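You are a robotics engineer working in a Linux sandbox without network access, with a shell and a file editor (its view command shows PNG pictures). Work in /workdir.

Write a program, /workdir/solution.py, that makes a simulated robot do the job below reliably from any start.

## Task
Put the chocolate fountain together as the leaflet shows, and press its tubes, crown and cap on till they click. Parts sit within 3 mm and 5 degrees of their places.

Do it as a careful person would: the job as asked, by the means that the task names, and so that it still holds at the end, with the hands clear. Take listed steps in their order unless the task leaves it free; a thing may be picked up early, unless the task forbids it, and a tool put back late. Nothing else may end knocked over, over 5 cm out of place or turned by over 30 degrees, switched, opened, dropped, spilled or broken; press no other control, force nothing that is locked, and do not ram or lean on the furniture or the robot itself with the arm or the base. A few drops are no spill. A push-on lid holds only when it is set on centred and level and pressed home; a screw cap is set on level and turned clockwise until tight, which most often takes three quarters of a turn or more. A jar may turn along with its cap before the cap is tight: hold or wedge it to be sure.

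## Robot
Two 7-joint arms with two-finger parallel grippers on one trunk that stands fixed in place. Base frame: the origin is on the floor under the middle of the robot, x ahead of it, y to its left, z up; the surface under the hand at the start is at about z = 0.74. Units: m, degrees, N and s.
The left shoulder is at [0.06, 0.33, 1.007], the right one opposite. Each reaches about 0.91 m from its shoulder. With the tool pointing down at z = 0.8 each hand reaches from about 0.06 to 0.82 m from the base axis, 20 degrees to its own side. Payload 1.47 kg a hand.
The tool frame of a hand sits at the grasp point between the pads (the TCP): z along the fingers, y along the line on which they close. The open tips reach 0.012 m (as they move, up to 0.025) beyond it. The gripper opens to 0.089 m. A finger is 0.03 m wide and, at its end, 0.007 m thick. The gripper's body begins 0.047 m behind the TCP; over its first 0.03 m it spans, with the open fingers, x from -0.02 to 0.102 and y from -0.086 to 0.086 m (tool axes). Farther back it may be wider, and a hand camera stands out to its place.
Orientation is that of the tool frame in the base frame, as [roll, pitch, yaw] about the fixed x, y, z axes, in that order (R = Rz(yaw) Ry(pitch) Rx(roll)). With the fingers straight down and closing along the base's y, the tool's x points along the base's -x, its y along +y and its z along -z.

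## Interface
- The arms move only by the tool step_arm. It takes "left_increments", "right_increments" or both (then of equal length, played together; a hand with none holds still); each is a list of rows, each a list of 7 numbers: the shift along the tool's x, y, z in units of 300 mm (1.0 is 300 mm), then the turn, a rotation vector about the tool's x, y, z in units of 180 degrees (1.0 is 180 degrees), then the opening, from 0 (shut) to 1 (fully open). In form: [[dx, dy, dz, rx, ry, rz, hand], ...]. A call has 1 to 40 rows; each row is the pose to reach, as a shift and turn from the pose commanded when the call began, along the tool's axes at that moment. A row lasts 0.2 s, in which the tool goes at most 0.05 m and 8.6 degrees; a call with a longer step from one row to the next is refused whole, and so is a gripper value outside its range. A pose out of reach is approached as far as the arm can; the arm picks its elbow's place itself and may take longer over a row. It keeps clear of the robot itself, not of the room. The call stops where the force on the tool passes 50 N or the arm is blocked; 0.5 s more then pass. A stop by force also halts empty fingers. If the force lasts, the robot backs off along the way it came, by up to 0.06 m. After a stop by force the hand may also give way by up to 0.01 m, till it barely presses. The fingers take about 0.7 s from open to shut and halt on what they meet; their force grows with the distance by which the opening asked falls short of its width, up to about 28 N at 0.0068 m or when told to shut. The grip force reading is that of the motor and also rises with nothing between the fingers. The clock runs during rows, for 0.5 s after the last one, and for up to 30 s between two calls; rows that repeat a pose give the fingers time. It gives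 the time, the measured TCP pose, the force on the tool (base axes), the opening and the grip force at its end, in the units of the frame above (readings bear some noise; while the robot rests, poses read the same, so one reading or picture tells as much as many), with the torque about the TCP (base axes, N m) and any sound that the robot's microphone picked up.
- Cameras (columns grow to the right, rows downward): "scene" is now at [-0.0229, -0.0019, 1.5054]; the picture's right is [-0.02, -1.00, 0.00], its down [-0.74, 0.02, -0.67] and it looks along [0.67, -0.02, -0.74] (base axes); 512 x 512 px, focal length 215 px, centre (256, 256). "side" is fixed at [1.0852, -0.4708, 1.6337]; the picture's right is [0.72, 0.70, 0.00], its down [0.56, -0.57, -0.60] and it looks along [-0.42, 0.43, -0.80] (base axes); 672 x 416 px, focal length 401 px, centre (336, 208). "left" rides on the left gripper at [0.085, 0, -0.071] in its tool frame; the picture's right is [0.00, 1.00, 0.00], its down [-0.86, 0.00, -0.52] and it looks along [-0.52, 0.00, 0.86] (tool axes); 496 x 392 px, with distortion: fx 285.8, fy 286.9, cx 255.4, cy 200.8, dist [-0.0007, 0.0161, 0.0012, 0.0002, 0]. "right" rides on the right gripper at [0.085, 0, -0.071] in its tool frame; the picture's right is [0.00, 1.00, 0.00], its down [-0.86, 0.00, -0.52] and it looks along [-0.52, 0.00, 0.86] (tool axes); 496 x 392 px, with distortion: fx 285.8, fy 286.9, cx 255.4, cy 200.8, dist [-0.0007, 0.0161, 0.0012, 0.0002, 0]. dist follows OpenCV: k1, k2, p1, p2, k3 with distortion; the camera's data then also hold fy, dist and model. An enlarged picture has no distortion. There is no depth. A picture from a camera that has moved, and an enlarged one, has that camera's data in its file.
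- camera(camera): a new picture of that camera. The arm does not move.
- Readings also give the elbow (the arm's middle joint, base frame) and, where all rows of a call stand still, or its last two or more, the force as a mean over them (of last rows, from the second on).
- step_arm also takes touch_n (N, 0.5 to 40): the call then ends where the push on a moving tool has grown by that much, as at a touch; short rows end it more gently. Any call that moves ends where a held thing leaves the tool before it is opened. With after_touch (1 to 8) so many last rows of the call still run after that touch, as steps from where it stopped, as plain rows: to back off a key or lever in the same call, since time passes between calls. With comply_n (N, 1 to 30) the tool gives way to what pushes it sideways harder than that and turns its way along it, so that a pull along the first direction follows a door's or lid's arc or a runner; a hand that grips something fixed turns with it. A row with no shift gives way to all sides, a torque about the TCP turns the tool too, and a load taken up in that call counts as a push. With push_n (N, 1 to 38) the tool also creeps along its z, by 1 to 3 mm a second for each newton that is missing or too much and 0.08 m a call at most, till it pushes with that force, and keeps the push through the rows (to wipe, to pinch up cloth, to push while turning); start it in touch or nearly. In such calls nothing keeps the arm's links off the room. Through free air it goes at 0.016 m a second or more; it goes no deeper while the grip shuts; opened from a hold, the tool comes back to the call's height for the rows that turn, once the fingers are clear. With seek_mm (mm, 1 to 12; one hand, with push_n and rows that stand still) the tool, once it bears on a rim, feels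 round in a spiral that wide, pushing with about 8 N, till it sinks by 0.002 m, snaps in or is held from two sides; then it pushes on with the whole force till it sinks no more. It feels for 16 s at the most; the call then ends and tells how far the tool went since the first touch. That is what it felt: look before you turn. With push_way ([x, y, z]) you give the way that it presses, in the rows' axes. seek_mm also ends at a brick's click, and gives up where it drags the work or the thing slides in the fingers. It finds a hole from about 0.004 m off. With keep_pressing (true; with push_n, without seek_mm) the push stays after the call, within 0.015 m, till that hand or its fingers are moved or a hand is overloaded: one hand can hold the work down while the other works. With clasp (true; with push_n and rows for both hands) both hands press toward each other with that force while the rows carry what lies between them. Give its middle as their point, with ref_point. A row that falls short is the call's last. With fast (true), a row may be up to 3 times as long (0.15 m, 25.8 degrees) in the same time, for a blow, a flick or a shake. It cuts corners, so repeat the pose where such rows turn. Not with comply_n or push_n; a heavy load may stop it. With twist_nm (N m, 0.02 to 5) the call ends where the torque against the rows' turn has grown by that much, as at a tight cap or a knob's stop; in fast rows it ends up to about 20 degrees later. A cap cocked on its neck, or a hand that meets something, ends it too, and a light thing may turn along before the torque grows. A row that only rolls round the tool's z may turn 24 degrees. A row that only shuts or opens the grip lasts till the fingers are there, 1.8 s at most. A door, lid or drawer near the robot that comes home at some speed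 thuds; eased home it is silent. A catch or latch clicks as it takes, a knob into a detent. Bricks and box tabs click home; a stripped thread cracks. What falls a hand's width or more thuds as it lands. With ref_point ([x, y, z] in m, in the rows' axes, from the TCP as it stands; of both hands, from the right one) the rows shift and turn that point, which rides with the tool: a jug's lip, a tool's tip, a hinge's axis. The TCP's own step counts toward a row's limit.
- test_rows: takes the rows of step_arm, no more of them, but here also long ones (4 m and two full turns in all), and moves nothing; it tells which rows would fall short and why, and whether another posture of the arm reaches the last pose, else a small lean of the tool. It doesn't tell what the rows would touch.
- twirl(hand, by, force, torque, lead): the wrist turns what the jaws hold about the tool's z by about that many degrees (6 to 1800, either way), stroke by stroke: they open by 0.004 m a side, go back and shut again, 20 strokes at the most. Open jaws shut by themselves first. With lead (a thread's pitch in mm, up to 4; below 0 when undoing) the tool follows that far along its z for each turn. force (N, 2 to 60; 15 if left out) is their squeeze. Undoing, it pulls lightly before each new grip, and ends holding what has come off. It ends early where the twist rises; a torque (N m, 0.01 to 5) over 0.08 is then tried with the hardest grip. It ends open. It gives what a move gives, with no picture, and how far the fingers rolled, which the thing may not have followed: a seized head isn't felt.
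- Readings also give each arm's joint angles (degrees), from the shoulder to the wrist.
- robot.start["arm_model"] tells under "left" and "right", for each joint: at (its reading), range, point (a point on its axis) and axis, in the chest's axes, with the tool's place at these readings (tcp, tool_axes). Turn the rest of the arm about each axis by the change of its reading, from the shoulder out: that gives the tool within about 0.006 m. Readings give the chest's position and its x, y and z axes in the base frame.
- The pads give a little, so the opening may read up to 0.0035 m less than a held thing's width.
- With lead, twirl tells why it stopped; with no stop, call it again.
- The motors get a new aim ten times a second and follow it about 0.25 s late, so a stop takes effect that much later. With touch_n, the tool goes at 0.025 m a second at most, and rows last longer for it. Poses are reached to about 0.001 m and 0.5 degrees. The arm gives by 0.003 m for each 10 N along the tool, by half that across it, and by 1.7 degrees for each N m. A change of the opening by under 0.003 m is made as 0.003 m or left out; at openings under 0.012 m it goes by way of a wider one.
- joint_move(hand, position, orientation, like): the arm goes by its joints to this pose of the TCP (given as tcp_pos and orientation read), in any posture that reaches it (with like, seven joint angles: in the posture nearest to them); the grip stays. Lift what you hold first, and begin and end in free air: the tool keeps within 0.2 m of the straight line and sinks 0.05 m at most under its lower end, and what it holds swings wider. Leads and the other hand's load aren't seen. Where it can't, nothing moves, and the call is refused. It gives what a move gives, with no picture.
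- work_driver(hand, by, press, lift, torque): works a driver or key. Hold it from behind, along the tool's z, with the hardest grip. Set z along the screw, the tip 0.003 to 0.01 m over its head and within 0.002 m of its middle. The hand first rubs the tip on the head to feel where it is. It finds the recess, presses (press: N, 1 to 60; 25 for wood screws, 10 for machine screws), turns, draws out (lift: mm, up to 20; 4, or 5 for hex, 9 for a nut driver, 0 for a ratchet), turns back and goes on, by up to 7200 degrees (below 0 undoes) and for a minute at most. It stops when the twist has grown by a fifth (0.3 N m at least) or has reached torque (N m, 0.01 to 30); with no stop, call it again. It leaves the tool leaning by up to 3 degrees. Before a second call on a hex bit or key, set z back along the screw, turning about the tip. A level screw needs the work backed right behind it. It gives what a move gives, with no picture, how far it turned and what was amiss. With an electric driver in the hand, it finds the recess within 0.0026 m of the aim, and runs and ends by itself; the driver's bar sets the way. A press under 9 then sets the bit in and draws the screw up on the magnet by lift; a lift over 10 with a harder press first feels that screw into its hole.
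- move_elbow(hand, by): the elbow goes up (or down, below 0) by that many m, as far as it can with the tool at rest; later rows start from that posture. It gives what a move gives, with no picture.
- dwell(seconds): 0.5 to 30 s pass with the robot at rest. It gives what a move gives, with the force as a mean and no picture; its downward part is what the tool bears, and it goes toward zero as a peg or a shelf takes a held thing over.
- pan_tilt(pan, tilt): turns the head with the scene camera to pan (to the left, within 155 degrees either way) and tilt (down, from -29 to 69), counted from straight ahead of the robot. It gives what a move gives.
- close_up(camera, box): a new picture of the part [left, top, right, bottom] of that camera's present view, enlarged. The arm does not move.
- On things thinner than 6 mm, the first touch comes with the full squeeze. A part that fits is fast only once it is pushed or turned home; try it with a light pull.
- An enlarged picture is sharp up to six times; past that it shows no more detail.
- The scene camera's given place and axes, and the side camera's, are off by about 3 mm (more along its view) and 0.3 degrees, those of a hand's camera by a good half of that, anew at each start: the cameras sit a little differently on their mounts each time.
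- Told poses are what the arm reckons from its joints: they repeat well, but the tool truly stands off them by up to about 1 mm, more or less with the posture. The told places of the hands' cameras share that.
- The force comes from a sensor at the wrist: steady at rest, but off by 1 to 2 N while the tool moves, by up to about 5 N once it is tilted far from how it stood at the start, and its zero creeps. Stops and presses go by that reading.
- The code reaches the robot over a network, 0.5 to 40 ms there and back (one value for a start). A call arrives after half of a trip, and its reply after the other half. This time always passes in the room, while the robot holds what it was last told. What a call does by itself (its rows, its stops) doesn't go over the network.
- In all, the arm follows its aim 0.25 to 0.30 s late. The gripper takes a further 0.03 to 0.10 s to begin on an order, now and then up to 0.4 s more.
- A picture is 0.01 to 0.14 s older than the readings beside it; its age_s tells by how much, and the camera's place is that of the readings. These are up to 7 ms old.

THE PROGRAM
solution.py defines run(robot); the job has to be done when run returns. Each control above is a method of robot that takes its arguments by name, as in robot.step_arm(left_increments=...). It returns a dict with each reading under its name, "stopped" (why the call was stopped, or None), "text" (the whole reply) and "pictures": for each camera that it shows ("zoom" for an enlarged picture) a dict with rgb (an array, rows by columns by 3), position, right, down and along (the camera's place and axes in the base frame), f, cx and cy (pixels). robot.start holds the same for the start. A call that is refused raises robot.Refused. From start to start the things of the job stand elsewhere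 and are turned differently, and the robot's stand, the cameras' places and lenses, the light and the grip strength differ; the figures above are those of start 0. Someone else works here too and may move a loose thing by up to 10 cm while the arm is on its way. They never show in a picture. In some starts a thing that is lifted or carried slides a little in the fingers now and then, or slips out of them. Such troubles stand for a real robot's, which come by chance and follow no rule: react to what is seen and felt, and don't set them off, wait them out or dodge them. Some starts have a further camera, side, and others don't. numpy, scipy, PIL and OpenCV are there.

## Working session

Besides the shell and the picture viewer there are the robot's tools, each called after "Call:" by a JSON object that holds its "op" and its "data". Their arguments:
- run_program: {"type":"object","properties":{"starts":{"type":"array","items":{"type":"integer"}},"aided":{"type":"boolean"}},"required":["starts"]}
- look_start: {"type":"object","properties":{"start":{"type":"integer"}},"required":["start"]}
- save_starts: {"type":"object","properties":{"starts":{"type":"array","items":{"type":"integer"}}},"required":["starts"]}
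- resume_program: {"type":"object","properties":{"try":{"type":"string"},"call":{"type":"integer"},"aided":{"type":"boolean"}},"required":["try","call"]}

Start 0 reads:
time: 0.0
left_tcp_pos: [0.4404, 0.1417, 1.0521]
left_orientation: [-180.0, 0.0, 180.0]
left_ft_force: [0.0, 0.0, 0.0]
left_ft_torque: [0.0, 0.0, 0.0]
left_width: 0.0888
left_grasp_force: 0.0
left_joint angles: [72.9, -14.7, -41.2, 114.1, -9.8, 77.2, -145.2]
left_elbow: [0.0832, 0.3748, 1.2999]
right_tcp_pos: [0.4268, -0.1798, 1.0414]
right_orientation: [-180.0, 0.0, -180.0]
right_ft_force: [0.0, 0.0, 0.0]
right_ft_torque: [0.0, 0.0, 0.0]
right_width: 0.0888
right_grasp_force: 0.0
right_joint angles: [81.8, -26.7, -48.8, 120.4, -20.2, 78.7, -139.6]
right_elbow: [0.085, -0.4349, 1.284]
chest position: [-0.0001, -0.0001, 1.007]
chest axes: [[1.0, -0.0002, 0.0], [0.0002, 1.0, 0.0], [0.0, 0.0, 1.0]]
head pan, tilt: [-1.4, 47.6]
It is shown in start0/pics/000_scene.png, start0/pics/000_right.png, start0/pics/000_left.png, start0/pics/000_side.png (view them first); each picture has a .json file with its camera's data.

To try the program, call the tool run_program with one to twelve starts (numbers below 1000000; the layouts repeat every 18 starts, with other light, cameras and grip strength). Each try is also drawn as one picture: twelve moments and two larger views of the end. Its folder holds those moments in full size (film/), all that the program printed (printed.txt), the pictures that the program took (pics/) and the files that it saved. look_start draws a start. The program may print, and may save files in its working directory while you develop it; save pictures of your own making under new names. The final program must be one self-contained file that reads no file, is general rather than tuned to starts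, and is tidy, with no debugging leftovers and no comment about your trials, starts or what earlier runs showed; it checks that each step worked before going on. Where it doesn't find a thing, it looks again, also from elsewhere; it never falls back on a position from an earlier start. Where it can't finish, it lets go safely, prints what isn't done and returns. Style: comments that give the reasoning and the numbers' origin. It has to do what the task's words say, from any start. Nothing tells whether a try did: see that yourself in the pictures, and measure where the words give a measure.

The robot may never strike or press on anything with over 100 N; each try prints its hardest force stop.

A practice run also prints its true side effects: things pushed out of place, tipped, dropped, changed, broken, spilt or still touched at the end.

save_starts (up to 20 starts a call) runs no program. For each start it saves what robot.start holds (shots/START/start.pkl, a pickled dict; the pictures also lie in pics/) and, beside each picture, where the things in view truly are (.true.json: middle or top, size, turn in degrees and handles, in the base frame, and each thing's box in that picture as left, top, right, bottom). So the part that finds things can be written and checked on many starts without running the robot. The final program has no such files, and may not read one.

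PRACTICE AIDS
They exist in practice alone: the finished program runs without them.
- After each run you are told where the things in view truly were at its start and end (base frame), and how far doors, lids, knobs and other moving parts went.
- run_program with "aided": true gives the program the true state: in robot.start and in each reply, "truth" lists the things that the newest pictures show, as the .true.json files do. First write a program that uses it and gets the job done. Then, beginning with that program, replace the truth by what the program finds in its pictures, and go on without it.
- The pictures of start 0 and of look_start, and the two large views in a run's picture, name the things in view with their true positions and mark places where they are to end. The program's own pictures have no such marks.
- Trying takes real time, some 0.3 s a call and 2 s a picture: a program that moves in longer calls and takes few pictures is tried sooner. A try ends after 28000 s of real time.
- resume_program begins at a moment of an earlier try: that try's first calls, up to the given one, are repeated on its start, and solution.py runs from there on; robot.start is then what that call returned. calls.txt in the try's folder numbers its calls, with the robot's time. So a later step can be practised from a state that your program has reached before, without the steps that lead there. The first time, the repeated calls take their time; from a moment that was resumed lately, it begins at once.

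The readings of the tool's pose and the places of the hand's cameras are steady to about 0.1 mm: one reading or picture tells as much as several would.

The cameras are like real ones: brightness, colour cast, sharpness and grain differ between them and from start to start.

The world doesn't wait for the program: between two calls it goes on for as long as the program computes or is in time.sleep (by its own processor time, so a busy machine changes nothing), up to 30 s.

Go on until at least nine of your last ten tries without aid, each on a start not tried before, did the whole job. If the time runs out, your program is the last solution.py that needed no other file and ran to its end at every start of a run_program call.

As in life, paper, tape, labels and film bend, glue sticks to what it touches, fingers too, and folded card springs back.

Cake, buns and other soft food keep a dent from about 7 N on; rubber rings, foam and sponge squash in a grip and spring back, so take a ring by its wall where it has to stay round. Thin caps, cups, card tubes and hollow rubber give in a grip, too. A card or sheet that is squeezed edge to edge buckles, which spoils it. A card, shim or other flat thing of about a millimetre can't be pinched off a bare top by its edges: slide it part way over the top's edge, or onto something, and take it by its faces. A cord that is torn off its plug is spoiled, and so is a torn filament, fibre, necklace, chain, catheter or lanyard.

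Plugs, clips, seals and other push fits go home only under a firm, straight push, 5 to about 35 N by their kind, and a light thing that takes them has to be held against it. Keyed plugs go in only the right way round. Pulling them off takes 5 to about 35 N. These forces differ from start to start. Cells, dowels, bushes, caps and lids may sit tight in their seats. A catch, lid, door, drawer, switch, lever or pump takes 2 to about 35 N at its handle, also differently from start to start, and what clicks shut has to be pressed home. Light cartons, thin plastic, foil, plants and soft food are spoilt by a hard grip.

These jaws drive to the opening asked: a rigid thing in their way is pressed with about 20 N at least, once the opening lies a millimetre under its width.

```bash
cd /workdir && ls -laR . | head -50 && cat start0/pics/*.json
```

```text
.:
total 16
drwxr-xr-x  4 agent agent 4096 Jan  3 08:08 .
drwxr-xr-x 22 root  root  4096 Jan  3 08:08 ..
drwxr-xr-x  2 agent agent 4096 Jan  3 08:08 pics
drwxr-xr-x  3 agent agent 4096 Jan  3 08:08 start0

./pics:
total 8
drwxr-xr-x 2 agent agent 4096 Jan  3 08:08 .
drwxr-xr-x 4 agent agent 4096 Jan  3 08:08 ..

./start0:
total 12
drwxr-xr-x 3 agent agent 4096 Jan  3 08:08 .
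drwxr-xr-x 4 agent agent 4096 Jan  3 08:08 ..
drwxr-xr-x 2 agent agent 4096 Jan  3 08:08 pics

./start0/pics:
total 1400
drwxr-xr-x 2 agent agent   4096 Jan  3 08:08 .
drwxr-xr-x 3 agent agent   4096 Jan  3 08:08 ..
-rw-r--r-- 1 agent agent    269 Jan  1  1970 000_left.json
-rw-r--r-- 1 agent agent 246075 Jan  1  1970 000_left.png
-rw-r--r-- 1 agent agent    274 Jan  1  1970 000_right.json
-rw-r--r-- 1 agent agent 304402 Jan  1  1970 000_right.png
-rw-r--r-- 1 agent agent    200 Jan  1  1970 000_scene.json
-rw-r--r-- 1 agent agent 345251 Jan  1  1970 000_scene.png
-rw-r--r-- 1 agent agent    198 Jan  1  1970 000_side.json
-rw-r--r-- 1 agent agent 499873 Jan  1  1970 000_side.png
{"position": [0.3566, 0.1423, 1.1235], "right": [0.0, 1.0, 0.0012], "down": [0.8559, -0.0007, 0.5172], "along": [0.5172, 0.0011, -0.8559], "f": 285.8, "cx": 255.4, "cy": 200.8, "fy": 286.9, "dist": [-0.0007, 0.0161, 0.0012, 0.0002, 0], "model": "radial", "age_s": 0.02}{"position": [0.3422, -0.1788, 1.1123], "right": [0.0004, 1.0, 0.0008], "down": [0.8552, -0.0007, 0.5183], "along": [0.5183, 0.0005, -0.8552], "f": 285.8, "cx": 255.4, "cy": 200.8, "fy": 286.9, "dist": [-0.0007, 0.0161, 0.0012, 0.0002, 0], "model": "radial", "age_s": 0.048}{"position": [-0.0229, -0.0019, 1.5054], "right": [-0.024, -0.9997, 0.0], "down": [-0.7381, 0.0177, -0.6744], "along": [0.6742, -0.0162, -0.7383], "f": 214.8, "cx": 256.0, "cy": 256.0, "age_s": 0.028}{"position": [1.0852, -0.4708, 1.6337], "right": [0.7159, 0.6982, 0.0], "down": [0.5606, -0.5748, -0.5961], "along": [-0.4162, 0.4268, -0.8029], "f": 400.7, "cx": 336.0, "cy": 208.0, "age_s": 0.044}
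```

View /workdir/start0/pics/000_scene.png

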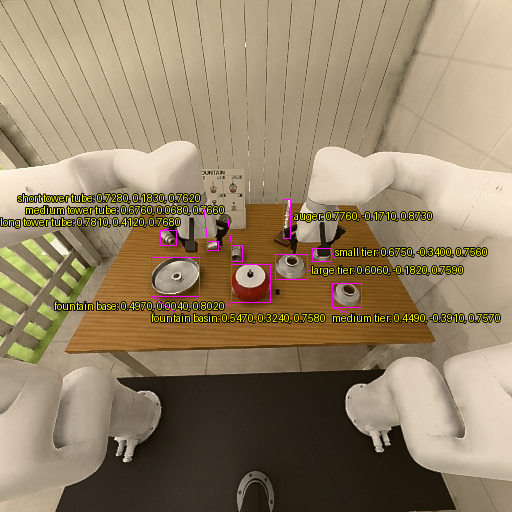

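View /workdir/start0/pics/000_right.png

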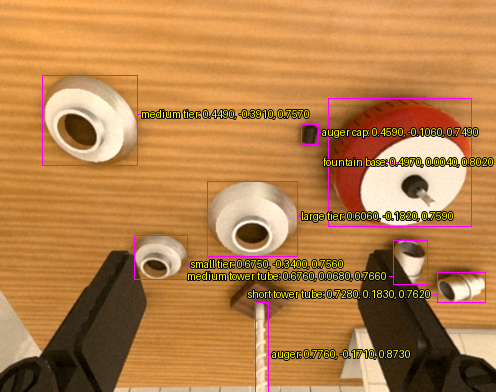

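View /workdir/start0/pics/000_left.png

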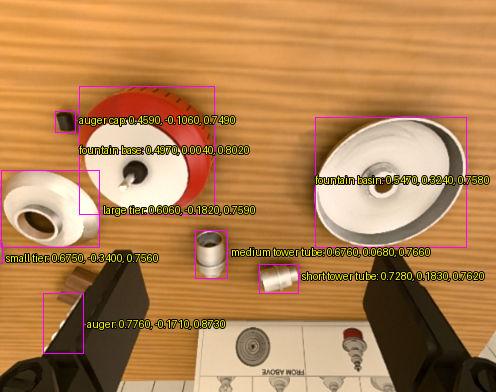

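View /workdir/start0/pics/000_side.png

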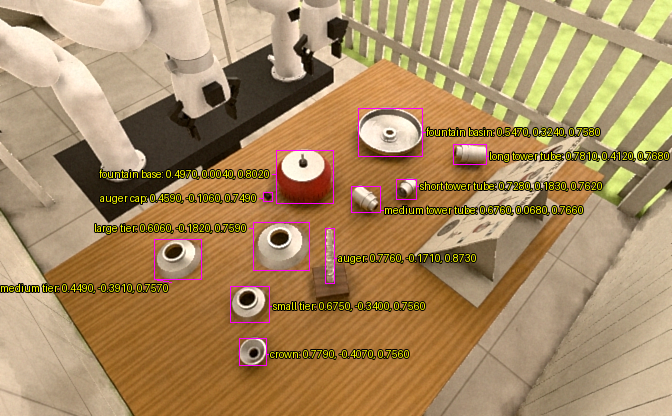

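Call:
{"op": "save_starts", "data": {"starts": [0,1,2,3,4,5,6,7,8,9,10,11,12,13,14,15,16,17]}}

```text
shots/0: start.pkl, pics/000_scene.true.json, pics/000_right.true.json, pics/000_left.true.json, pics/000_side.true.json
shots/1: start.pkl, pics/000_scene.true.json, pics/000_right.true.json, pics/000_left.true.json, pics/000_side.true.json
shots/2: start.pkl, pics/000_scene.true.json, pics/000_right.true.json, pics/000_left.true.json, pics/000_side.true.json
shots/3: start.pkl, pics/000_scene.true.json, pics/000_right.true.json, pics/000_left.true.json, pics/000_side.true.json
shots/4: start.pkl, pics/000_scene.true.json, pics/000_right.true.json, pics/000_left.true.json, pics/000_side.true.json
shots/5: start.pkl, pics/000_scene.true.json, pics/000_right.true.json, pics/000_left.true.json, pics/000_side.true.json
shots/6: start.pkl, pics/000_scene.true.json, pics/000_right.true.json, pics/000_left.true.json, pics/000_side.true.json
shots/7: start.pkl, pics/000_scene.true.json, pics/000_right.true.json, pics/000_left.true.json, pics/000_side.true.json
shots/8: start.pkl, pics/000_scene.true.json, pics/000_right.true.json, pics/000_left.true.json, pics/000_side.true.json
shots/9: start.pkl, pics/000_scene.true.json, pics/000_right.true.json, pics/000_left.true.json, pics/000_side.true.json
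shots/10: start.pkl, pics/000_scene.true.json, pics/000_right.true.json, pics/000_left.true.json, pics/000_side.true.json
shots/11: start.pkl, pics/000_scene.true.json, pics/000_right.true.json, pics/000_left.true.json, pics/000_side.true.json
shots/12: start.pkl, pics/000_scene.true.json, pics/000_right.true.json, pics/000_left.true.json, pics/000_side.true.json
shots/13: start.pkl, pics/000_scene.true.json, pics/000_right.true.json, pics/000_left.true.json, pics/000_side.true.json
shots/14: start.pkl, pics/000_scene.true.json, pics/000_right.true.json, pics/000_left.true.json, pics/000_side.true.json
shots/15: start.pkl, pics/000_scene.true.json, pics/000_right.true.json, pics/000_left.true.json, pics/000_side.true.json
shots/16: start.pkl, pics/000_scene.true.json, pics/000_right.true.json, pics/000_left.true.json, pics/000_side.true.json
shots/17: start.pkl, pics/000_scene.true.json, pics/000_right.true.json, pics/000_left.true.json, pics/000_side.true.json
```

```bash
cd /workdir && nproc && free -g && python3 -c "
import sys,numpy,scipy,cv2,PIL;print(sys.version,numpy.__version__,scipy.__version__,cv2.__version__,PIL.__version__)"; pip list 2>/dev/null
```

```text
2
               total        used        free      shared  buff/cache   available
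Mem:               3           0           3           0           0           3
Swap:              0           0           0
3.13.15 (main, Aug  5 2026, 12:25:43) [GCC 15.3.0] 2.3.5 1.16.1 4.12.0 12.3.0
```

```bash
cd /workdir && ls shots/0 shots/0/pics && cat shots/0/pics/000_side.true.json && python3 -c "
import pickle
d=pickle.load(open('shots/0/start.pkl','rb'))
for k,v in d.items():
    if k=='pictures':
        for c,p in v.items(): print(c,{a:(b if a!='rgb' else b.shape) for a,b in p.items()})
    else: print(k,repr(v))
"
```

```text
shots/0:
pics
start.pkl

shots/0/pics:
000_left.json
000_left.png
000_left.true.json
000_right.json
000_right.png
000_right.true.json
000_scene.json
000_scene.png
000_scene.true.json
000_side.json
000_side.png
000_side.true.json
{"time_s": 0.0, "things": [{"name": "fountain base", "centre": [0.497, 0.004, 0.802], "size": [0.16, 0.16, 0.124], "yaw": 86.0, "tilt": 0, "foot_top_z": [0.74, 0.864], "box": [276, 150, 333, 203]}, {"name": "fountain basin", "centre": [0.547, 0.324, 0.758], "size": [0.2, 0.2, 0.036], "yaw": 26.0, "tilt": 0, "foot_top_z": [0.74, 0.776], "box": [358, 108, 422, 156]}, {"name": "auger", "centre": [0.776, -0.171, 0.873], "size": [0.018, 0.018, 0.219], "yaw": -127.0, "tilt": 0, "foot_top_z": [0.764, 0.983], "box": [325, 228, 334, 283]}, {"name": "large tier", "centre": [0.606, -0.182, 0.759], "size": [0.144, 0.144, 0.038], "yaw": -95.0, "tilt": 0, "foot_top_z": [0.74, 0.778], "box": [253, 222, 309, 270]}, {"name": "medium tier", "centre": [0.449, -0.391, 0.757], "size": [0.116, 0.116, 0.035], "yaw": 136.0, "tilt": 0, "foot_top_z": [0.74, 0.775], "box": [154, 239, 201, 279]}, {"name": "small tier", "centre": [0.675, -0.34, 0.756], "size": [0.09, 0.09, 0.032], "yaw": -98.0, "tilt": 0, "foot_top_z": [0.74, 0.772], "box":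 [230, 286, 269, 322]}, {"name": "long tower tube", "centre": [0.781, 0.412, 0.768], "size": [0.058, 0.058, 0.084], "yaw": 42.0, "tilt": 85, "foot_top_z": [0.736, 0.801], "box": [453, 144, 486, 164]}, {"name": "medium tower tube", "centre": [0.676, 0.068, 0.766], "size": [0.052, 0.052, 0.072], "yaw": 179.0, "tilt": 90, "foot_top_z": [0.74, 0.792], "box": [351, 186, 380, 212]}, {"name": "short tower tube", "centre": [0.728, 0.183, 0.762], "size": [0.046, 0.046, 0.062], "yaw": 151.0, "tilt": 103, "foot_top_z": [0.727, 0.797], "box": [396, 179, 416, 199]}, {"name": "crown", "centre": [0.779, -0.407, 0.756], "size": [0.056, 0.056, 0.033], "yaw": -84.0, "tilt": 0, "foot_top_z": [0.74, 0.773], "box": [239, 338, 266, 365]}, {"name": "auger cap", "centre": [0.459, -0.106, 0.749], "size": [0.018, 0.018, 0.022], "yaw": 175.0, "tilt": 90, "foot_top_z": [0.74, 0.758], "box": [263, 192, 272, 201]}]}stopped None
text 'time: 0.0\nleft_tcp_pos: [0.4404, 0.1417, 1.0521]\nleft_orientation: [-180.0, 0.0, 180.0]\nleft_ft_force: [0.0, 0.0, 0.0]\nleft_ft_torque: [0.0, 0.0, 0.0]\nleft_width: 0.0888\nleft_grasp_force: 0.0\nleft_joint angles: [72.9, -14.7, -41.2, 114.1, -9.8, 77.2, -145.2]\nleft_elbow: [0.0832, 0.3748, 1.2999]\nright_tcp_pos: [0.4268, -0.1798, 1.0414]\nright_orientation: [-180.0, 0.0, -180.0]\nright_ft_force: [0.0, 0.0, 0.0]\nright_ft_torque: [0.0, 0.0, 0.0]\nright_width: 0.0888\nright_grasp_force: 0.0\nright_joint angles: [81.8, -26.7, -48.8, 120.4, -20.2, 78.7, -139.6]\nright_elbow: [0.085, -0.4349, 1.284]\nchest position: [-0.0001, -0.0001, 1.007]\nchest axes: [[1.0, -0.0002, 0.0], [0.0002, 1.0, 0.0], [0.0, 0.0, 1.0]]\nhead pan, tilt: [-1.4, 47.6]'
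time 0.0
left_tcp_pos [0.4404, 0.1417, 1.0521]
left_orientation [-180.0, 0.0, 180.0]
left_ft_force [0.0, 0.0, 0.0]
left_ft_torque [0.0, 0.0, 0.0]
left_width 0.0888
left_grasp_force 0.0
left_joint angles [72.9, -14.7, -41.2, 114.1, -9.8, 77.2, -145.2]
left_elbow [0.0832, 0.3748, 1.2999]
right_tcp_pos [0.4268, -0.1798, 1.0414]
right_orientation [-180.0, 0.0, -180.0]
right_ft_force [0.0, 0.0, 0.0]
right_ft_torque [0.0, 0.0, 0.0]
right_width 0.0888
right_grasp_force 0.0
right_joint angles [81.8, -26.7, -48.8, 120.4, -20.2, 78.7, -139.6]
right_elbow [0.085, -0.4349, 1.284]
chest position [-0.0001, -0.0001, 1.007]
chest axes [[1.0, -0.0002, 0.0], [0.0002, 1.0, 0.0], [0.0, 0.0, 1.0]]
head pan, tilt [-1.4, 47.6]
scene {'position': array([-0.0229, -0.0019,  1.5054]), 'right': array([-0.024 , -0.9997,  0.    ]), 'down': array([-0.7381,  0.0177, -0.6744]), 'along': array([ 0.6742, -0.0162, -0.7383]), 'f': 214.8, 'cx': 256.0, 'cy': 256.0, 'age_s': 0.028, 'rgb': (512, 512, 3)}
right {'position': array([ 0.3422, -0.1788,  1.1123]), 'right': array([4.e-04, 1.e+00, 8.e-04]), 'down': array([ 8.552e-01, -7.000e-04,  5.183e-01]), 'along': array([ 5.183e-01,  5.000e-04, -8.552e-01]), 'f': 285.8, 'cx': 255.4, 'cy': 200.8, 'fy': 286.9, 'dist': array([-0.0007,  0.0161,  0.0012,  0.0002,  0.    ]), 'model': 'radial', 'age_s': 0.048, 'rgb': (392, 496, 3)}
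left {'position': array([0.3566, 0.1423, 1.1235]), 'right': array([0.    , 1.    , 0.0012]), 'down': array([ 8.559e-01, -7.000e-04,  5.172e-01]), 'along': array([ 0.5172,  0.0011, -0.8559]), 'f': 285.8, 'cx': 255.4, 'cy': 200.8, 'fy': 286.9, 'dist': array([-0.0007,  0.0161,  0.0012,  0.0002,  0.    ]), 'model': 'radial', 'age_s': 0.02, 'rgb': (392, 496, 3)}
side {'position': array([ 1.0852, -0.4708,  1.6337]), 'right': array([0.7159, 0.6982, 0.    ]), 'down': array([ 0.5606, -0.5748, -0.5961]), 'along': array([-0.4162,  0.4268, -0.8029]), 'f': 400.7, 'cx': 336.0, 'cy': 208.0, 'age_s': 0.044, 'rgb': (416, 672, 3)}
arm_model {'left': {'at': [72.88, -14.65, -41.24, 114.11, -9.82, 77.22, -145.22], 'range': [[-175.0, 175.0], [-116.0, 118.0], [-175.0, 175.0], [-3.0, 181.0], [-175.0, 175.0], [-95.0, 178.0], [-175.0, 175.0]], 'point': [[0.06, 0.33, 0.0], [0.06, 0.33, 0.0], [0.0382, 0.4008, 0.2835], [0.0825, 0.3745, 0.2935], [0.3783, 0.1852, 0.292], [0.3783, 0.1852, 0.292], [0.4406, 0.1419, 0.195]], 'axis': [[0.0, 0.0, -1.0], [0.9557, 0.2943, 0.0], [0.0745, -0.2418, -0.9675], [0.5309, 0.8309, -0.1668], [-0.8009, 0.5562, 0.2216], [0.5703, 0.8214, -0.0005], [0.0007, 0.0002, 1.0]], 'slides': [False, False, False, False, False, False, False], 'tcp': [0.4405, 0.1419, 0.0452], 'tool_axes': [[-1.0, -0.0001, 0.0007], [-0.0001, 1.0, -0.0002], [-0.0007, -0.0002, -1.0]]}, 'right': {'at': [81.77, -26.67, -48.75, 120.39, -20.18, 78.65, -139.63], 'range': [[-175.0, 175.0], [-116.0, 118.0], [-175.0, 175.0], [-3.0, 181.0], [-175.0, 175.0], [-95.0, 178.0], [-175.0, 175.0]], 'point': [[0.06, -0.33, 0.0], [0.06, -0.33, 0.0], [0.0412, -0.4601, 0.2618], [0.0847, -0.4352, 0.2774], [0.3687, -0.2288, 0.2813], [0.3687, -0.2288, 0.2813], [0.4267, -0.1796, 0.1843]], 'axis': [[0.0, 0.0, 1.0], [-0.9897, 0.1431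, 0.0], [-0.0642, -0.4442, 0.8936], [-0.5564, 0.7593, 0.3374], [0.7471, 0.6349, -0.1968], [-0.6477, 0.7619, -0.0008], [0.0005, -0.0007, -1.0]], 'slides': [False, False, False, False, False, False, False], 'tcp': [0.4268, -0.1797, 0.0345], 'tool_axes': [[-1.0, 0.0, -0.0005], [0.0, 1.0, -0.0007], [0.0005, -0.0007, -1.0]]}}
```

```bash
cd /workdir && cat > truthtab.py <<'E'
import json,glob,pickle,sys
def truth(s):
    T={}
    for f in sorted(glob.glob(f'shots/{s}/pics/*.true.json')):
        for t in json.load(open(f))['things']: T[t['name']]=t
    return T
if __name__=='__main__':
  for s in map(int,sys.argv[1:]):
    T=truth(s); d=pickle.load(open(f'shots/{s}/start.pkl','rb'))
    print('==',s,d['left_tcp_pos'],d['right_tcp_pos'],d['chest position'],d['head pan, tilt'],list(d['pictures']))
    for n in sorted(T):
        t=T[n];print('  %-18s'%n,t['centre'],t['size'],t['yaw'],t['tilt'],t['foot_top_z'],{k:v for k,v in t.items() if k not in('name','centre','size','yaw','tilt','foot_top_z','box')} or '')
E
python3 truthtab.py 0 1 2 3 4 5 6 7 8 9 10 11 12 13 14 15 16 17
```

```text
== 0 [0.4404, 0.1417, 1.0521] [0.4268, -0.1798, 1.0414] [-0.0001, -0.0001, 1.007] [-1.4, 47.6] ['scene', 'right', 'left', 'side']
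  auger              [0.776, -0.171, 0.873] [0.018, 0.018, 0.219] -127.0 0 [0.764, 0.983] 
  auger cap          [0.459, -0.106, 0.749] [0.018, 0.018, 0.022] 175.0 90 [0.74, 0.758] 
  crown              [0.779, -0.407, 0.756] [0.056, 0.056, 0.033] -84.0 0 [0.74, 0.773] 
  fountain base      [0.497, 0.004, 0.802] [0.16, 0.16, 0.124] 86.0 0 [0.74, 0.864] 
  fountain basin     [0.547, 0.324, 0.758] [0.2, 0.2, 0.036] 26.0 0 [0.74, 0.776] 
  large tier         [0.606, -0.182, 0.759] [0.144, 0.144, 0.038] -95.0 0 [0.74, 0.778] 
  long tower tube    [0.781, 0.412, 0.768] [0.058, 0.058, 0.084] 42.0 85 [0.736, 0.801] 
  medium tier        [0.449, -0.391, 0.757] [0.116, 0.116, 0.035] 136.0 0 [0.74, 0.775] 
  medium tower tube  [0.676, 0.068, 0.766] [0.052, 0.052, 0.072] 179.0 90 [0.74, 0.792] 
  short tower tube   [0.728, 0.183, 0.762] [0.046, 0.046, 0.062] 151.0 103 [0.727, 0.797] 
  small tier         [0.675, -0.34, 0.756] [0.09, 0.09, 0.032] -98.0 0 [0.74, 0.772] 
== 1 [0.3789, 0.1001, 1.123] [0.3961, -0.2391, 1.0593] [-0.0, -0.0, 1.007] [-9.7, 46.4] ['scene', 'right', 'left', 'side']
  auger              [0.737, -0.208, 0.873] [0.018, 0.018, 0.219] -107.0 0 [0.764, 0.983] 
  auger cap          [0.682, -0.048, 0.749] [0.018, 0.018, 0.022] 99.0 90 [0.74, 0.758] 
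  crown              [0.785, -0.505, 0.756] [0.056, 0.056, 0.033] -114.0 0 [0.74, 0.773] 
  fountain base      [0.538, -0.014, 0.802] [0.16, 0.16, 0.124] -180.0 0 [0.74, 0.864] 
  fountain basin     [0.6, 0.2, 0.758] [0.2, 0.2, 0.036] -90.0 0 [0.74, 0.776] 
  large tier         [0.523, -0.2, 0.759] [0.144, 0.144, 0.038] -74.0 0 [0.74, 0.778] 
  long tower tube    [0.693, 0.03, 0.768] [0.058, 0.058, 0.084] 76.0 85 [0.736, 0.801] 
  medium tier        [0.502, -0.516, 0.757] [0.116, 0.116, 0.035] -122.0 0 [0.74, 0.775] 
  medium tower tube  [0.76, 0.251, 0.766] [0.052, 0.052, 0.072] -166.0 90 [0.74, 0.792] 
  short tower tube   [0.737, 0.391, 0.762] [0.046, 0.046, 0.062] -159.0 103 [0.733, 0.792] 
  small tier         [0.809, -0.344, 0.756] [0.09, 0.09, 0.032] -58.0 0 [0.74, 0.772] 
== 2 [0.507, 0.3324, 1.0415] [0.379, -0.0995, 1.1121] [0.0004, 0.0001, 1.007] [5.2, 53.2] ['scene', 'right', 'left', 'side']
  auger              [0.621, -0.124, 0.873] [0.018, 0.018, 0.219] -91.0 0 [0.764, 0.983] 
  auger cap          [0.591, 0.053, 0.749] [0.018, 0.018, 0.022] 159.0 90 [0.74, 0.758] 
  auger stand        [0.621, -0.124, 0.766] [0.08, 0.08, 0.052] -91.0 0 [0.74, 0.792] 
  crown              [0.571, -0.414, 0.756] [0.056, 0.056, 0.033] 127.0 0 [0.74, 0.773] 
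  fountain base      [0.418, 0.179, 0.802] [0.16, 0.16, 0.124] 157.0 0 [0.74, 0.864] 
  fountain basin     [0.617, 0.456, 0.758] [0.2, 0.2, 0.036] -91.0 0 [0.74, 0.776] 
  large tier         [0.431, -0.057, 0.759] [0.144, 0.144, 0.038] -112.0 0 [0.74, 0.778] 
  leaflet            [0.902, 0.372, 0.873] [0.42, 0.193, 0.265] -85.0 0 [0.74, 1.005] 
  long tower tube    [0.798, 0.053, 0.768] [0.058, 0.058, 0.084] -32.0 85 [0.736, 0.801] 
  medium tier        [0.442, -0.249, 0.757] [0.116, 0.116, 0.035] -8.0 0 [0.74, 0.775] 
  medium tower tube  [0.593, 0.259, 0.766] [0.052, 0.052, 0.072] 33.0 90 [0.74, 0.792] 
  short tower tube   [0.716, 0.264, 0.762] [0.046, 0.046, 0.062] 151.0 103 [0.727, 0.797] 
  small tier         [0.863, -0.145, 0.756] [0.09, 0.09, 0.032] 29.0 0 [0.74, 0.772] 
== 3 [0.4398, 0.144, 1.0539] [0.4186, -0.1962, 1.0584] [-0.0, -0.0001, 1.007] [0.5, 48.9] ['scene', 'right', 'left', 'side']
  auger              [0.708, -0.184, 0.873] [0.018, 0.018, 0.219] -84.0 0 [0.764, 0.983] 
  auger cap          [0.689, 0.112, 0.749] [0.018, 0.018, 0.022] 140.0 90 [0.74, 0.758] 
  auger stand        [0.708, -0.184, 0.766] [0.08, 0.08, 0.052] -84.0 0 [0.74, 0.792] 
  crown              [0.431, -0.2, 0.756] [0.056, 0.056, 0.033] 58.0 0 [0.74, 0.773] 
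  fountain base      [0.615, -0.019, 0.802] [0.16, 0.16, 0.124] -92.0 0 [0.74, 0.864] 
  fountain basin     [0.556, 0.32, 0.758] [0.2, 0.2, 0.036] 134.0 0 [0.74, 0.776] 
  large tier         [0.575, -0.2, 0.759] [0.144, 0.144, 0.038] -90.0 0 [0.74, 0.778] 
  long tower tube    [0.832, -0.109, 0.768] [0.058, 0.058, 0.084] -59.0 85 [0.736, 0.801] 
  medium tier        [0.662, -0.432, 0.757] [0.116, 0.116, 0.035] 95.0 0 [0.74, 0.775] 
  medium tower tube  [0.765, 0.226, 0.766] [0.052, 0.052, 0.072] -118.0 90 [0.74, 0.792] 
  short tower tube   [0.746, 0.374, 0.762] [0.046, 0.046, 0.062] 97.0 103 [0.733, 0.792] 
  small tier         [0.805, -0.302, 0.756] [0.09, 0.09, 0.032] 8.0 0 [0.74, 0.772] 
== 4 [0.3628, 0.1492, 1.0852] [0.4348, -0.1578, 1.0547] [-0.0002, 0.0, 1.0071] [0.3, 52.0] ['scene', 'right', 'left', 'side']
  auger              [0.702, -0.122, 0.873] [0.018, 0.018, 0.219] -113.0 0 [0.764, 0.983] 
  auger cap          [0.433, 0.077, 0.749] [0.018, 0.018, 0.022] 148.0 90 [0.74, 0.758] 
  auger stand        [0.702, -0.122, 0.766] [0.08, 0.08, 0.052] -113.0 0 [0.74, 0.792] 
  crown              [0.623, -0.503, 0.756] [0.056, 0.056, 0.033] 21.0 0 [0.74, 0.773] 
  fountain base      [0.578, 0.032, 0.802] [0.16, 0.16, 0.124] -87.0 0 [0.74, 0.864] 
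  fountain basin     [0.494, 0.346, 0.758] [0.2, 0.2, 0.036] 161.0 0 [0.74, 0.776] 
  large tier         [0.475, -0.172, 0.759] [0.144, 0.144, 0.038] -107.0 0 [0.74, 0.778] 
  long tower tube    [0.735, 0.233, 0.768] [0.058, 0.058, 0.084] 84.0 85 [0.736, 0.801] 
  medium tier        [0.592, -0.362, 0.757] [0.116, 0.116, 0.035] 86.0 0 [0.74, 0.775] 
  medium tower tube  [0.802, 0.059, 0.766] [0.052, 0.052, 0.072] -44.0 90 [0.74, 0.792] 
  short tower tube   [0.673, 0.316, 0.762] [0.046, 0.046, 0.062] -131.0 103 [0.726, 0.799] 
  small tier         [0.851, -0.094, 0.756] [0.09, 0.09, 0.032] 98.0 0 [0.74, 0.772] 
== 5 [0.3641, 0.1456, 1.1312] [0.4363, -0.1551, 1.0685] [0.0001, 0.0, 1.0071] [-2.8, 50.0] ['scene', 'right', 'left', 'side']
  auger              [0.709, -0.112, 0.873] [0.018, 0.018, 0.219] -119.0 0 [0.764, 0.983] 
  auger cap          [0.685, 0.192, 0.749] [0.018, 0.018, 0.022] 96.0 90 [0.74, 0.758] 
  auger stand        [0.709, -0.112, 0.766] [0.08, 0.08, 0.052] -119.0 0 [0.74, 0.792] 
  crown              [0.599, -0.147, 0.756] [0.056, 0.056, 0.033] 100.0 0 [0.74, 0.773] 
  fountain base      [0.543, 0.058, 0.802] [0.16, 0.16, 0.124] -89.0 0 [0.74, 0.864] 
  fountain basin     [0.515, 0.285, 0.758] [0.2, 0.2, 0.036] 110.0 0 [0.74, 0.776] 
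  large tier         [0.389, -0.14, 0.759] [0.144, 0.144, 0.038] 39.0 0 [0.74, 0.778] 
  long tower tube    [0.697, 0.121, 0.768] [0.058, 0.058, 0.084] 78.0 85 [0.736, 0.801] 
  medium tier        [0.404, -0.354, 0.757] [0.116, 0.116, 0.035] 9.0 0 [0.74, 0.775] 
  medium tower tube  [0.72, -0.001, 0.766] [0.052, 0.052, 0.072] -20.0 90 [0.74, 0.792] 
  short tower tube   [0.747, 0.311, 0.762] [0.046, 0.046, 0.062] -3.0 103 [0.724, 0.801] 
  small tier         [0.803, -0.283, 0.756] [0.09, 0.09, 0.032] 167.0 0 [0.74, 0.772] 
== 6 [0.4291, 0.1719, 1.0686] [0.3612, -0.1504, 1.1399] [0.0, -0.0, 1.007] [5.4, 54.0] ['scene', 'right', 'left', 'side']
  auger              [0.628, -0.097, 0.873] [0.018, 0.018, 0.219] -107.0 0 [0.764, 0.983] 
  auger cap          [0.437, 0.127, 0.749] [0.018, 0.018, 0.022] -67.0 90 [0.74, 0.758] 
  crown              [0.667, -0.38, 0.756] [0.056, 0.056, 0.033] -123.0 0 [0.74, 0.773] 
  fountain base      [0.565, 0.079, 0.802] [0.16, 0.16, 0.124] -91.0 0 [0.74, 0.864] 
  fountain basin     [0.461, 0.346, 0.758] [0.2, 0.2, 0.036] -179.0 0 [0.74, 0.776] 
  large tier         [0.373, -0.055, 0.759] [0.144, 0.144, 0.038] 65.0 0 [0.74, 0.778] 
  long tower tube    [0.723, 0.092, 0.768] [0.058, 0.058, 0.084] 150.0 85 [0.736, 0.801] 
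  medium tier        [0.593, -0.237, 0.757] [0.116, 0.116, 0.035] 72.0 0 [0.74, 0.775] 
  medium tower tube  [0.635, 0.368, 0.766] [0.052, 0.052, 0.072] -68.0 90 [0.74, 0.792] 
  short tower tube   [0.615, 0.259, 0.762] [0.046, 0.046, 0.062] -143.0 103 [0.733, 0.792] 
  small tier         [0.841, -0.181, 0.756] [0.09, 0.09, 0.032] -31.0 0 [0.74, 0.772] 
== 7 [0.3612, 0.1509, 1.12] [0.4201, -0.1931, 1.0817] [-0.0, 0.0002, 1.0069] [-6.7, 53.0] ['scene', 'right', 'left', 'side']
  auger              [0.598, -0.125, 0.873] [0.018, 0.018, 0.219] -127.0 0 [0.764, 0.983] 
  auger cap          [0.507, -0.099, 0.749] [0.018, 0.018, 0.022] 16.0 90 [0.74, 0.758] 
  auger stand        [0.598, -0.125, 0.766] [0.08, 0.08, 0.052] -127.0 0 [0.74, 0.792] 
  crown              [0.712, -0.406, 0.756] [0.056, 0.056, 0.033] -69.0 0 [0.74, 0.773] 
  fountain base      [0.422, 0.047, 0.802] [0.16, 0.16, 0.124] 89.0 0 [0.74, 0.864] 
  fountain basin     [0.537, 0.282, 0.758] [0.2, 0.2, 0.036] 83.0 0 [0.74, 0.776] 
  large tier         [0.347, -0.244, 0.759] [0.144, 0.144, 0.038] 176.0 0 [0.74, 0.778] 
  long tower tube    [0.613, 0.055, 0.768] [0.058, 0.058, 0.084] 154.0 85 [0.736, 0.801] 
  medium tier        [0.437, -0.436, 0.757] [0.116, 0.116, 0.035] -114.0 0 [0.74, 0.775] 
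  medium tower tube  [0.719, 0.173, 0.766] [0.052, 0.052, 0.072] 7.0 90 [0.74, 0.792] 
  short tower tube   [0.738, 0.378, 0.762] [0.046, 0.046, 0.062] 59.0 103 [0.724, 0.801] 
  small tier         [0.762, -0.094, 0.756] [0.09, 0.09, 0.032] 68.0 0 [0.74, 0.772] 
== 8 [0.3997, 0.2338, 1.0462] [0.3762, -0.1118, 1.0735] [-0.0, -0.0001, 1.007] [3.3, 49.9] ['scene', 'right', 'left', 'side']
  auger              [0.725, -0.083, 0.873] [0.018, 0.018, 0.219] -66.0 0 [0.764, 0.983] 
  auger cap          [0.677, 0.237, 0.749] [0.018, 0.018, 0.022] -161.0 90 [0.74, 0.758] 
  crown              [0.694, -0.31, 0.756] [0.056, 0.056, 0.033] 10.0 0 [0.74, 0.773] 
  fountain base      [0.514, 0.071, 0.802] [0.16, 0.16, 0.124] 173.0 0 [0.74, 0.864] 
  fountain basin     [0.518, 0.308, 0.758] [0.2, 0.2, 0.036] 166.0 0 [0.74, 0.776] 
  large tier         [0.531, -0.131, 0.759] [0.144, 0.144, 0.038] 15.0 0 [0.74, 0.778] 
  long tower tube    [0.696, 0.15, 0.768] [0.058, 0.058, 0.084] -84.0 85 [0.736, 0.801] 
  medium tier        [0.539, -0.322, 0.757] [0.116, 0.116, 0.035] -89.0 0 [0.74, 0.775] 
  medium tower tube  [0.852, -0.026, 0.766] [0.052, 0.052, 0.072] 106.0 90 [0.74, 0.792] 
  short tower tube   [0.693, 0.034, 0.762] [0.046, 0.046, 0.062] -60.0 103 [0.733, 0.792] 
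  small tier         [0.884, -0.172, 0.756] [0.09, 0.09, 0.032] -22.0 0 [0.74, 0.772] 
== 9 [0.3755, 0.1113, 1.08] [0.3887, -0.2513, 1.0744] [-0.0001, 0.0001, 1.007] [-10.5, 53.7] ['scene', 'right', 'left', 'side']
  auger              [0.728, -0.265, 0.873] [0.018, 0.018, 0.219] -86.0 0 [0.764, 0.983] 
  auger cap          [0.636, 0.027, 0.749] [0.018, 0.018, 0.022] -91.0 90 [0.74, 0.758] 
  crown              [0.584, -0.433, 0.756] [0.056, 0.056, 0.033] 31.0 0 [0.74, 0.773] 
  fountain base      [0.688, -0.09, 0.802] [0.16, 0.16, 0.124] 98.0 0 [0.74, 0.864] 
  fountain basin     [0.508, 0.22, 0.758] [0.2, 0.2, 0.036] -170.0 0 [0.74, 0.776] 
  large tier         [0.336, -0.166, 0.759] [0.144, 0.144, 0.038] -142.0 0 [0.74, 0.778] 
  long tower tube    [0.474, 0.035, 0.768] [0.058, 0.058, 0.084] 168.0 85 [0.736, 0.801] 
  medium tier        [0.35, -0.446, 0.757] [0.116, 0.116, 0.035] -161.0 0 [0.74, 0.775] 
  medium tower tube  [0.511, -0.125, 0.766] [0.052, 0.052, 0.072] -135.0 90 [0.74, 0.792] 
  short tower tube   [0.73, 0.286, 0.762] [0.046, 0.046, 0.062] -92.0 103 [0.729, 0.795] 
  small tier         [0.826, -0.557, 0.756] [0.09, 0.09, 0.032] -9.0 0 [0.74, 0.772] 
== 10 [0.4364, 0.154, 1.0398] [0.4228, -0.1881, 1.0609] [0.0001, -0.0001, 1.0071] [2.7, 50.4] ['scene', 'right', 'left', 'side']
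  auger              [0.745, -0.138, 0.873] [0.018, 0.018, 0.219] -83.0 0 [0.764, 0.983] 
  auger cap          [0.538, -0.13, 0.749] [0.018, 0.018, 0.022] -161.0 90 [0.74, 0.758] 
  auger stand        [0.745, -0.138, 0.766] [0.08, 0.08, 0.052] -83.0 0 [0.74, 0.792] 
  crown              [0.711, -0.478, 0.756] [0.056, 0.056, 0.033] 68.0 0 [0.74, 0.773] 
  fountain base      [0.409, 0.061, 0.802] [0.16, 0.16, 0.124] -78.0 0 [0.74, 0.864] 
  fountain basin     [0.51, 0.291, 0.758] [0.2, 0.2, 0.036] 178.0 0 [0.74, 0.776] 
  large tier         [0.728, -0.288, 0.759] [0.144, 0.144, 0.038] -87.0 0 [0.74, 0.778] 
  long tower tube    [0.556, -0.053, 0.768] [0.058, 0.058, 0.084] -178.0 85 [0.736, 0.801] 
  medium tier        [0.528, -0.292, 0.757] [0.116, 0.116, 0.035] -29.0 0 [0.74, 0.775] 
  medium tower tube  [0.683, 0.368, 0.766] [0.052, 0.052, 0.072] -109.0 90 [0.74, 0.792] 
  short tower tube   [0.751, 0.272, 0.762] [0.046, 0.046, 0.062] 43.0 103 [0.727, 0.798] 
  small tier         [0.607, 0.099, 0.756] [0.09, 0.09, 0.032] -75.0 0 [0.74, 0.772] 
== 11 [0.3553, 0.1641, 1.1027] [0.4283, -0.1771, 1.0651] [0.0, -0.0001, 1.0071] [5.2, 53.4] ['scene', 'right', 'left', 'side']
  auger              [0.69, -0.088, 0.873] [0.018, 0.018, 0.219] -78.0 0 [0.764, 0.983] 
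  auger cap          [0.49, 0.112, 0.749] [0.018, 0.018, 0.022] -140.0 90 [0.74, 0.758] 
  auger stand        [0.69, -0.088, 0.766] [0.08, 0.08, 0.052] -78.0 0 [0.74, 0.792] 
  crown              [0.605, -0.331, 0.756] [0.056, 0.056, 0.033] 36.0 0 [0.74, 0.773] 
  fountain base      [0.606, 0.114, 0.802] [0.16, 0.16, 0.124] -89.0 0 [0.74, 0.864] 
  fountain basin     [0.587, 0.451, 0.758] [0.2, 0.2, 0.036] 179.0 0 [0.74, 0.776] 
  large tier         [0.415, -0.099, 0.759] [0.144, 0.144, 0.038] 119.0 0 [0.74, 0.778] 
  long tower tube    [0.816, 0.044, 0.768] [0.058, 0.058, 0.084] 25.0 85 [0.736, 0.801] 
  medium tier        [0.443, -0.303, 0.757] [0.116, 0.116, 0.035] -147.0 0 [0.74, 0.775] 
  medium tower tube  [0.775, 0.288, 0.766] [0.052, 0.052, 0.072] 103.0 90 [0.74, 0.792] 
  short tower tube   [0.685, 0.266, 0.762] [0.046, 0.046, 0.062] -55.0 103 [0.724, 0.8] 
  small tier         [0.739, -0.212, 0.756] [0.09, 0.09, 0.032] -3.0 0 [0.74, 0.772] 
== 12 [0.3844, 0.073, 1.1394] [0.3251, -0.2181, 1.1356] [-0.0001, -0.0001, 1.007] [-14.5, 49.3] ['scene', 'right', 'left', 'side']
  auger              [0.711, -0.252, 0.873] [0.018, 0.018, 0.219] -74.0 0 [0.764, 0.983] 
  auger cap          [0.489, -0.078, 0.749] [0.018, 0.018, 0.022] 128.0 90 [0.74, 0.758] 
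  crown              [0.636, -0.535, 0.756] [0.056, 0.056, 0.033] 150.0 0 [0.74, 0.773] 
  fountain base      [0.64, -0.1, 0.802] [0.16, 0.16, 0.124] -90.0 0 [0.74, 0.864] 
  fountain basin     [0.508, 0.147, 0.758] [0.2, 0.2, 0.036] -75.0 0 [0.74, 0.776] 
  large tier         [0.502, -0.319, 0.759] [0.144, 0.144, 0.038] 176.0 0 [0.74, 0.778] 
  long tower tube    [0.782, -0.106, 0.768] [0.058, 0.058, 0.084] -101.0 85 [0.736, 0.801] 
  medium tier        [0.492, -0.541, 0.757] [0.116, 0.116, 0.035] -169.0 0 [0.74, 0.775] 
  medium tower tube  [0.733, 0.083, 0.766] [0.052, 0.052, 0.072] -53.0 90 [0.74, 0.792] 
  short tower tube   [0.769, 0.238, 0.762] [0.046, 0.046, 0.062] 9.0 103 [0.725, 0.8] 
  small tier         [0.85, -0.28, 0.756] [0.09, 0.09, 0.032] 11.0 0 [0.74, 0.772] 
== 13 [0.3389, 0.1956, 1.1304] [0.4478, -0.1167, 1.0499] [0.0001, 0.0002, 1.0071] [-2.7, 45.9] ['scene', 'right', 'left', 'side']
  auger              [0.783, -0.108, 0.873] [0.018, 0.018, 0.219] -105.0 0 [0.764, 0.983] 
  auger cap          [0.51, 0.122, 0.749] [0.018, 0.018, 0.022] -20.0 90 [0.74, 0.758] 
  auger stand        [0.783, -0.108, 0.766] [0.08, 0.08, 0.052] -105.0 0 [0.74, 0.792] 
  crown              [0.634, -0.094, 0.756] [0.056, 0.056, 0.033] 161.0 0 [0.74, 0.773] 
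  fountain base      [0.7, 0.065, 0.802] [0.16, 0.16, 0.124] -87.0 0 [0.74, 0.864] 
  fountain basin     [0.531, 0.325, 0.758] [0.2, 0.2, 0.036] -95.0 0 [0.74, 0.776] 
  large tier         [0.47, -0.045, 0.759] [0.144, 0.144, 0.038] 72.0 0 [0.74, 0.778] 
  long tower tube    [0.729, 0.203, 0.782] [0.058, 0.058, 0.084] -102.0 0 [0.74, 0.824] 
  medium tier        [0.404, -0.385, 0.757] [0.116, 0.116, 0.035] 51.0 0 [0.74, 0.775] 
  medium tower tube  [0.748, 0.295, 0.776] [0.052, 0.052, 0.072] -101.0 0 [0.74, 0.812] 
  short tower tube   [0.711, 0.419, 0.762] [0.046, 0.046, 0.062] 27.0 103 [0.729, 0.795] 
  small tier         [0.677, -0.224, 0.756] [0.09, 0.09, 0.032] -89.0 0 [0.74, 0.772] 
== 14 [0.3697, 0.1297, 1.0983] [0.3833, -0.2576, 1.0745] [0.0001, -0.0002, 1.0068] [-13.4, 51.0] ['scene', 'right', 'left', 'side']
  auger              [0.681, -0.265, 0.873] [0.018, 0.018, 0.219] -70.0 0 [0.764, 0.983] 
  auger cap          [0.643, 0.066, 0.749] [0.018, 0.018, 0.022] 100.0 90 [0.74, 0.758] 
  auger stand        [0.681, -0.265, 0.766] [0.08, 0.08, 0.052] -70.0 0 [0.74, 0.792] 
  crown              [0.707, -0.405, 0.756] [0.056, 0.056, 0.033] -93.0 0 [0.74, 0.773] 
  fountain base      [0.511, -0.115, 0.802] [0.16, 0.16, 0.124] 5.0 0 [0.74, 0.864] 
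  fountain basin     [0.419, 0.133, 0.758] [0.2, 0.2, 0.036] -139.0 0 [0.74, 0.776] 
  large tier         [0.499, -0.3, 0.759] [0.144, 0.144, 0.038] 9.0 0 [0.74, 0.778] 
  long tower tube    [0.755, -0.019, 0.768] [0.058, 0.058, 0.084] 163.0 85 [0.736, 0.801] 
  medium tier        [0.417, -0.486, 0.757] [0.116, 0.116, 0.035] -163.0 0 [0.74, 0.775] 
  medium tower tube  [0.648, -0.014, 0.766] [0.052, 0.052, 0.072] -78.0 90 [0.74, 0.792] 
  short tower tube   [0.715, 0.233, 0.762] [0.046, 0.046, 0.062] -127.0 103 [0.725, 0.8] 
  small tier         [0.797, -0.186, 0.756] [0.09, 0.09, 0.032] 2.0 0 [0.74, 0.772] 
== 15 [0.397, 0.2382, 1.1098] [0.3641, -0.1439, 1.1131] [-0.0001, -0.0, 1.0069] [-2.7, 49.3] ['scene', 'right', 'left', 'side']
  auger              [0.728, -0.11, 0.873] [0.018, 0.018, 0.219] -59.0 0 [0.764, 0.983] 
  auger cap          [0.842, -0.024, 0.749] [0.018, 0.018, 0.022] 67.0 90 [0.74, 0.758] 
  crown              [0.671, -0.481, 0.756] [0.056, 0.056, 0.033] 9.0 0 [0.74, 0.773] 
  fountain base      [0.464, 0.015, 0.802] [0.16, 0.16, 0.124] 56.0 0 [0.74, 0.864] 
  fountain basin     [0.509, 0.278, 0.758] [0.2, 0.2, 0.036] 89.0 0 [0.74, 0.776] 
  large tier         [0.556, -0.193, 0.759] [0.144, 0.144, 0.038] -91.0 0 [0.74, 0.778] 
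  long tower tube    [0.74, 0.284, 0.768] [0.058, 0.058, 0.084] -168.0 85 [0.736, 0.801] 
  medium tier        [0.412, -0.383, 0.757] [0.116, 0.116, 0.035] -52.0 0 [0.74, 0.775] 
  medium tower tube  [0.703, 0.011, 0.766] [0.052, 0.052, 0.072] -80.0 90 [0.74, 0.792] 
  short tower tube   [0.644, 0.461, 0.762] [0.046, 0.046, 0.062] -174.0 103 [0.733, 0.792] 
  small tier         [0.631, -0.367, 0.756] [0.09, 0.09, 0.032] -108.0 0 [0.74, 0.772] 
== 16 [0.433, 0.163, 1.0337] [0.3752, -0.1143, 1.1373] [0.0, 0.0001, 1.0071] [3.3, 51.5] ['scene', 'right', 'left', 'side']
  auger              [0.696, -0.104, 0.873] [0.018, 0.018, 0.219] -89.0 0 [0.764, 0.983] 
  auger cap          [0.619, -0.049, 0.749] [0.018, 0.018, 0.022] -77.0 90 [0.74, 0.758] 
  crown              [0.886, -0.089, 0.756] [0.056, 0.056, 0.033] 95.0 0 [0.74, 0.773] 
  fountain base      [0.378, 0.063, 0.802] [0.16, 0.16, 0.124] 81.0 0 [0.74, 0.864] 
  fountain basin     [0.521, 0.348, 0.758] [0.2, 0.2, 0.036] -95.0 0 [0.74, 0.776] 
  large tier         [0.483, -0.136, 0.759] [0.144, 0.144, 0.038] 94.0 0 [0.74, 0.778] 
  long tower tube    [0.801, 0.02, 0.768] [0.058, 0.058, 0.084] 27.0 85 [0.736, 0.801] 
  medium tier        [0.522, -0.334, 0.757] [0.116, 0.116, 0.035] -166.0 0 [0.74, 0.775] 
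  medium tower tube  [0.697, 0.278, 0.766] [0.052, 0.052, 0.072] 135.0 90 [0.74, 0.792] 
  short tower tube   [0.717, 0.467, 0.762] [0.046, 0.046, 0.062] -40.0 103 [0.725, 0.8] 
  small tier         [0.746, -0.309, 0.756] [0.09, 0.09, 0.032] 102.0 0 [0.74, 0.772] 
== 17 [0.367, 0.1368, 1.0916] [0.4093, -0.2162, 1.035] [0.0, 0.0002, 1.0068] [-8.8, 40.5] ['scene', 'right', 'left', 'side']
  auger              [0.733, -0.177, 0.873] [0.018, 0.018, 0.219] -106.0 0 [0.764, 0.983] 
  auger cap          [0.581, 0.118, 0.749] [0.018, 0.018, 0.022] -138.0 90 [0.74, 0.758] 
  auger stand        [0.733, -0.177, 0.766] [0.08, 0.08, 0.052] -106.0 0 [0.74, 0.792] 
  crown              [0.577, -0.363, 0.756] [0.056, 0.056, 0.033] 79.0 0 [0.74, 0.773] 
  fountain base      [0.478, -0.027, 0.802] [0.16, 0.16, 0.124] 98.0 0 [0.74, 0.864] 
  fountain basin     [0.534, 0.279, 0.758] [0.2, 0.2, 0.036] 82.0 0 [0.74, 0.776] 
  large tier         [0.494, -0.228, 0.759] [0.144, 0.144, 0.038] 102.0 0 [0.74, 0.778] 
  long tower tube    [0.635, -0.023, 0.768] [0.058, 0.058, 0.084] -9.0 85 [0.736, 0.801] 
  medium tier        [0.441, -0.507, 0.757] [0.116, 0.116, 0.035] 179.0 0 [0.74, 0.775] 
  medium tower tube  [0.761, 0.274, 0.766] [0.052, 0.052, 0.072] -13.0 90 [0.74, 0.792] 
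  short tower tube   [0.68, 0.073, 0.762] [0.046, 0.046, 0.062] -5.0 103 [0.724, 0.801] 
  small tier         [0.683, -0.35, 0.756] [0.09, 0.09, 0.032] 83.0 0 [0.74, 0.772] 
```

```bash
cd /workdir && mkdir -p dev && cat > dev/base0.py <<'E'
import numpy as np, cv2, pickle, time, os
from scipy.spatial.transform import Rotation as Rot
def Rof(o): return Rot.from_euler('xyz',o,degrees=True).as_matrix()
class Bot:
    def __init__(s,robot):
        s.r=robot; s.last=robot.start
        s.p={h:np.array(robot.start[h+'_tcp_pos']) for h in('left','right')}
        s.R={h:Rof(robot.start[h+'_orientation']) for h in('left','right')}
        s.g={h:min(1,robot.start[h+'_width']/0.0888) for h in ('left','right')}
    def move(s,h,p=None,R=None,g=None,v=0.045,w=8,**kw):
        p0,R0=s.p[h],s.R[h]
        p=p0 if p is None else np.array(p,float); R=R0 if R is None else R
        g=s.g[h] if g is None else g
        d=R0.T@(p-p0); rv=Rot.from_matrix(R0.T@R).as_rotvec(degrees=True)
        n=int(max(1,np.ceil(np.linalg.norm(d)/v),np.ceil(np.linalg.norm(rv)/w)))
        rows=[[*(d*k/n/0.3),*(rv*k/n/180),g] for k in range(1,n+1)]
        r=s.r.step_arm(**{h+'_increments':[[float(x) for x in q] for q in rows]},**kw)
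        s.p[h],s.R[h],s.g[h]=p,R,g; s.last=r
        return r
def save(name,pic):
    cv2.imwrite(name+'.png',pic['rgb'][...,::-1]); pickle.dump(pic,open(name+'.pkl','wb'))
E
cat dev/base0.py > solution.py; cat >> solution.py <<'E'
def run(robot):
    print(os.getcwd(), os.listdir('.'))
    b=Bot(robot)
    r=b.move('left',[0.3,0.55,1.05]); print(r['text'], r.keys(), r['pictures'].keys())
    r=b.move('right',[0.3,-0.55,1.05]); print(r['text'])
    r=robot.pan_tilt(pan=10,tilt=42); print(r['text'], r['pictures'].keys())
    r=robot.camera(camera='scene'); print(r['text'], r.keys()); save('s',r['pictures']['scene'])
    r=robot.close_up(camera='scene',box=[200,185,285,270]); print(r['text'], r.keys()); save('z',r['pictures']['zoom'])
    print({k:v for k,v in r['pictures']['zoom'].items() if k!='rgb'})
    R=Rof([180,0,180])@Rot.from_euler('y',-25,degrees=True).as_matrix()
    r=b.move('left',[0.68,0.2,1.0],R); print(r['text'])
    r=robot.camera(camera='left'); save('l',r['pictures']['left'])
    r=robot.close_up(camera='left',box=[0,0,496,392]); save('lz',r['pictures']['zoom'])
    print({k:v if k!='rgb' else v.shape for k,v in r['pictures']['zoom'].items()})
E
```

```text
(no output)
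```

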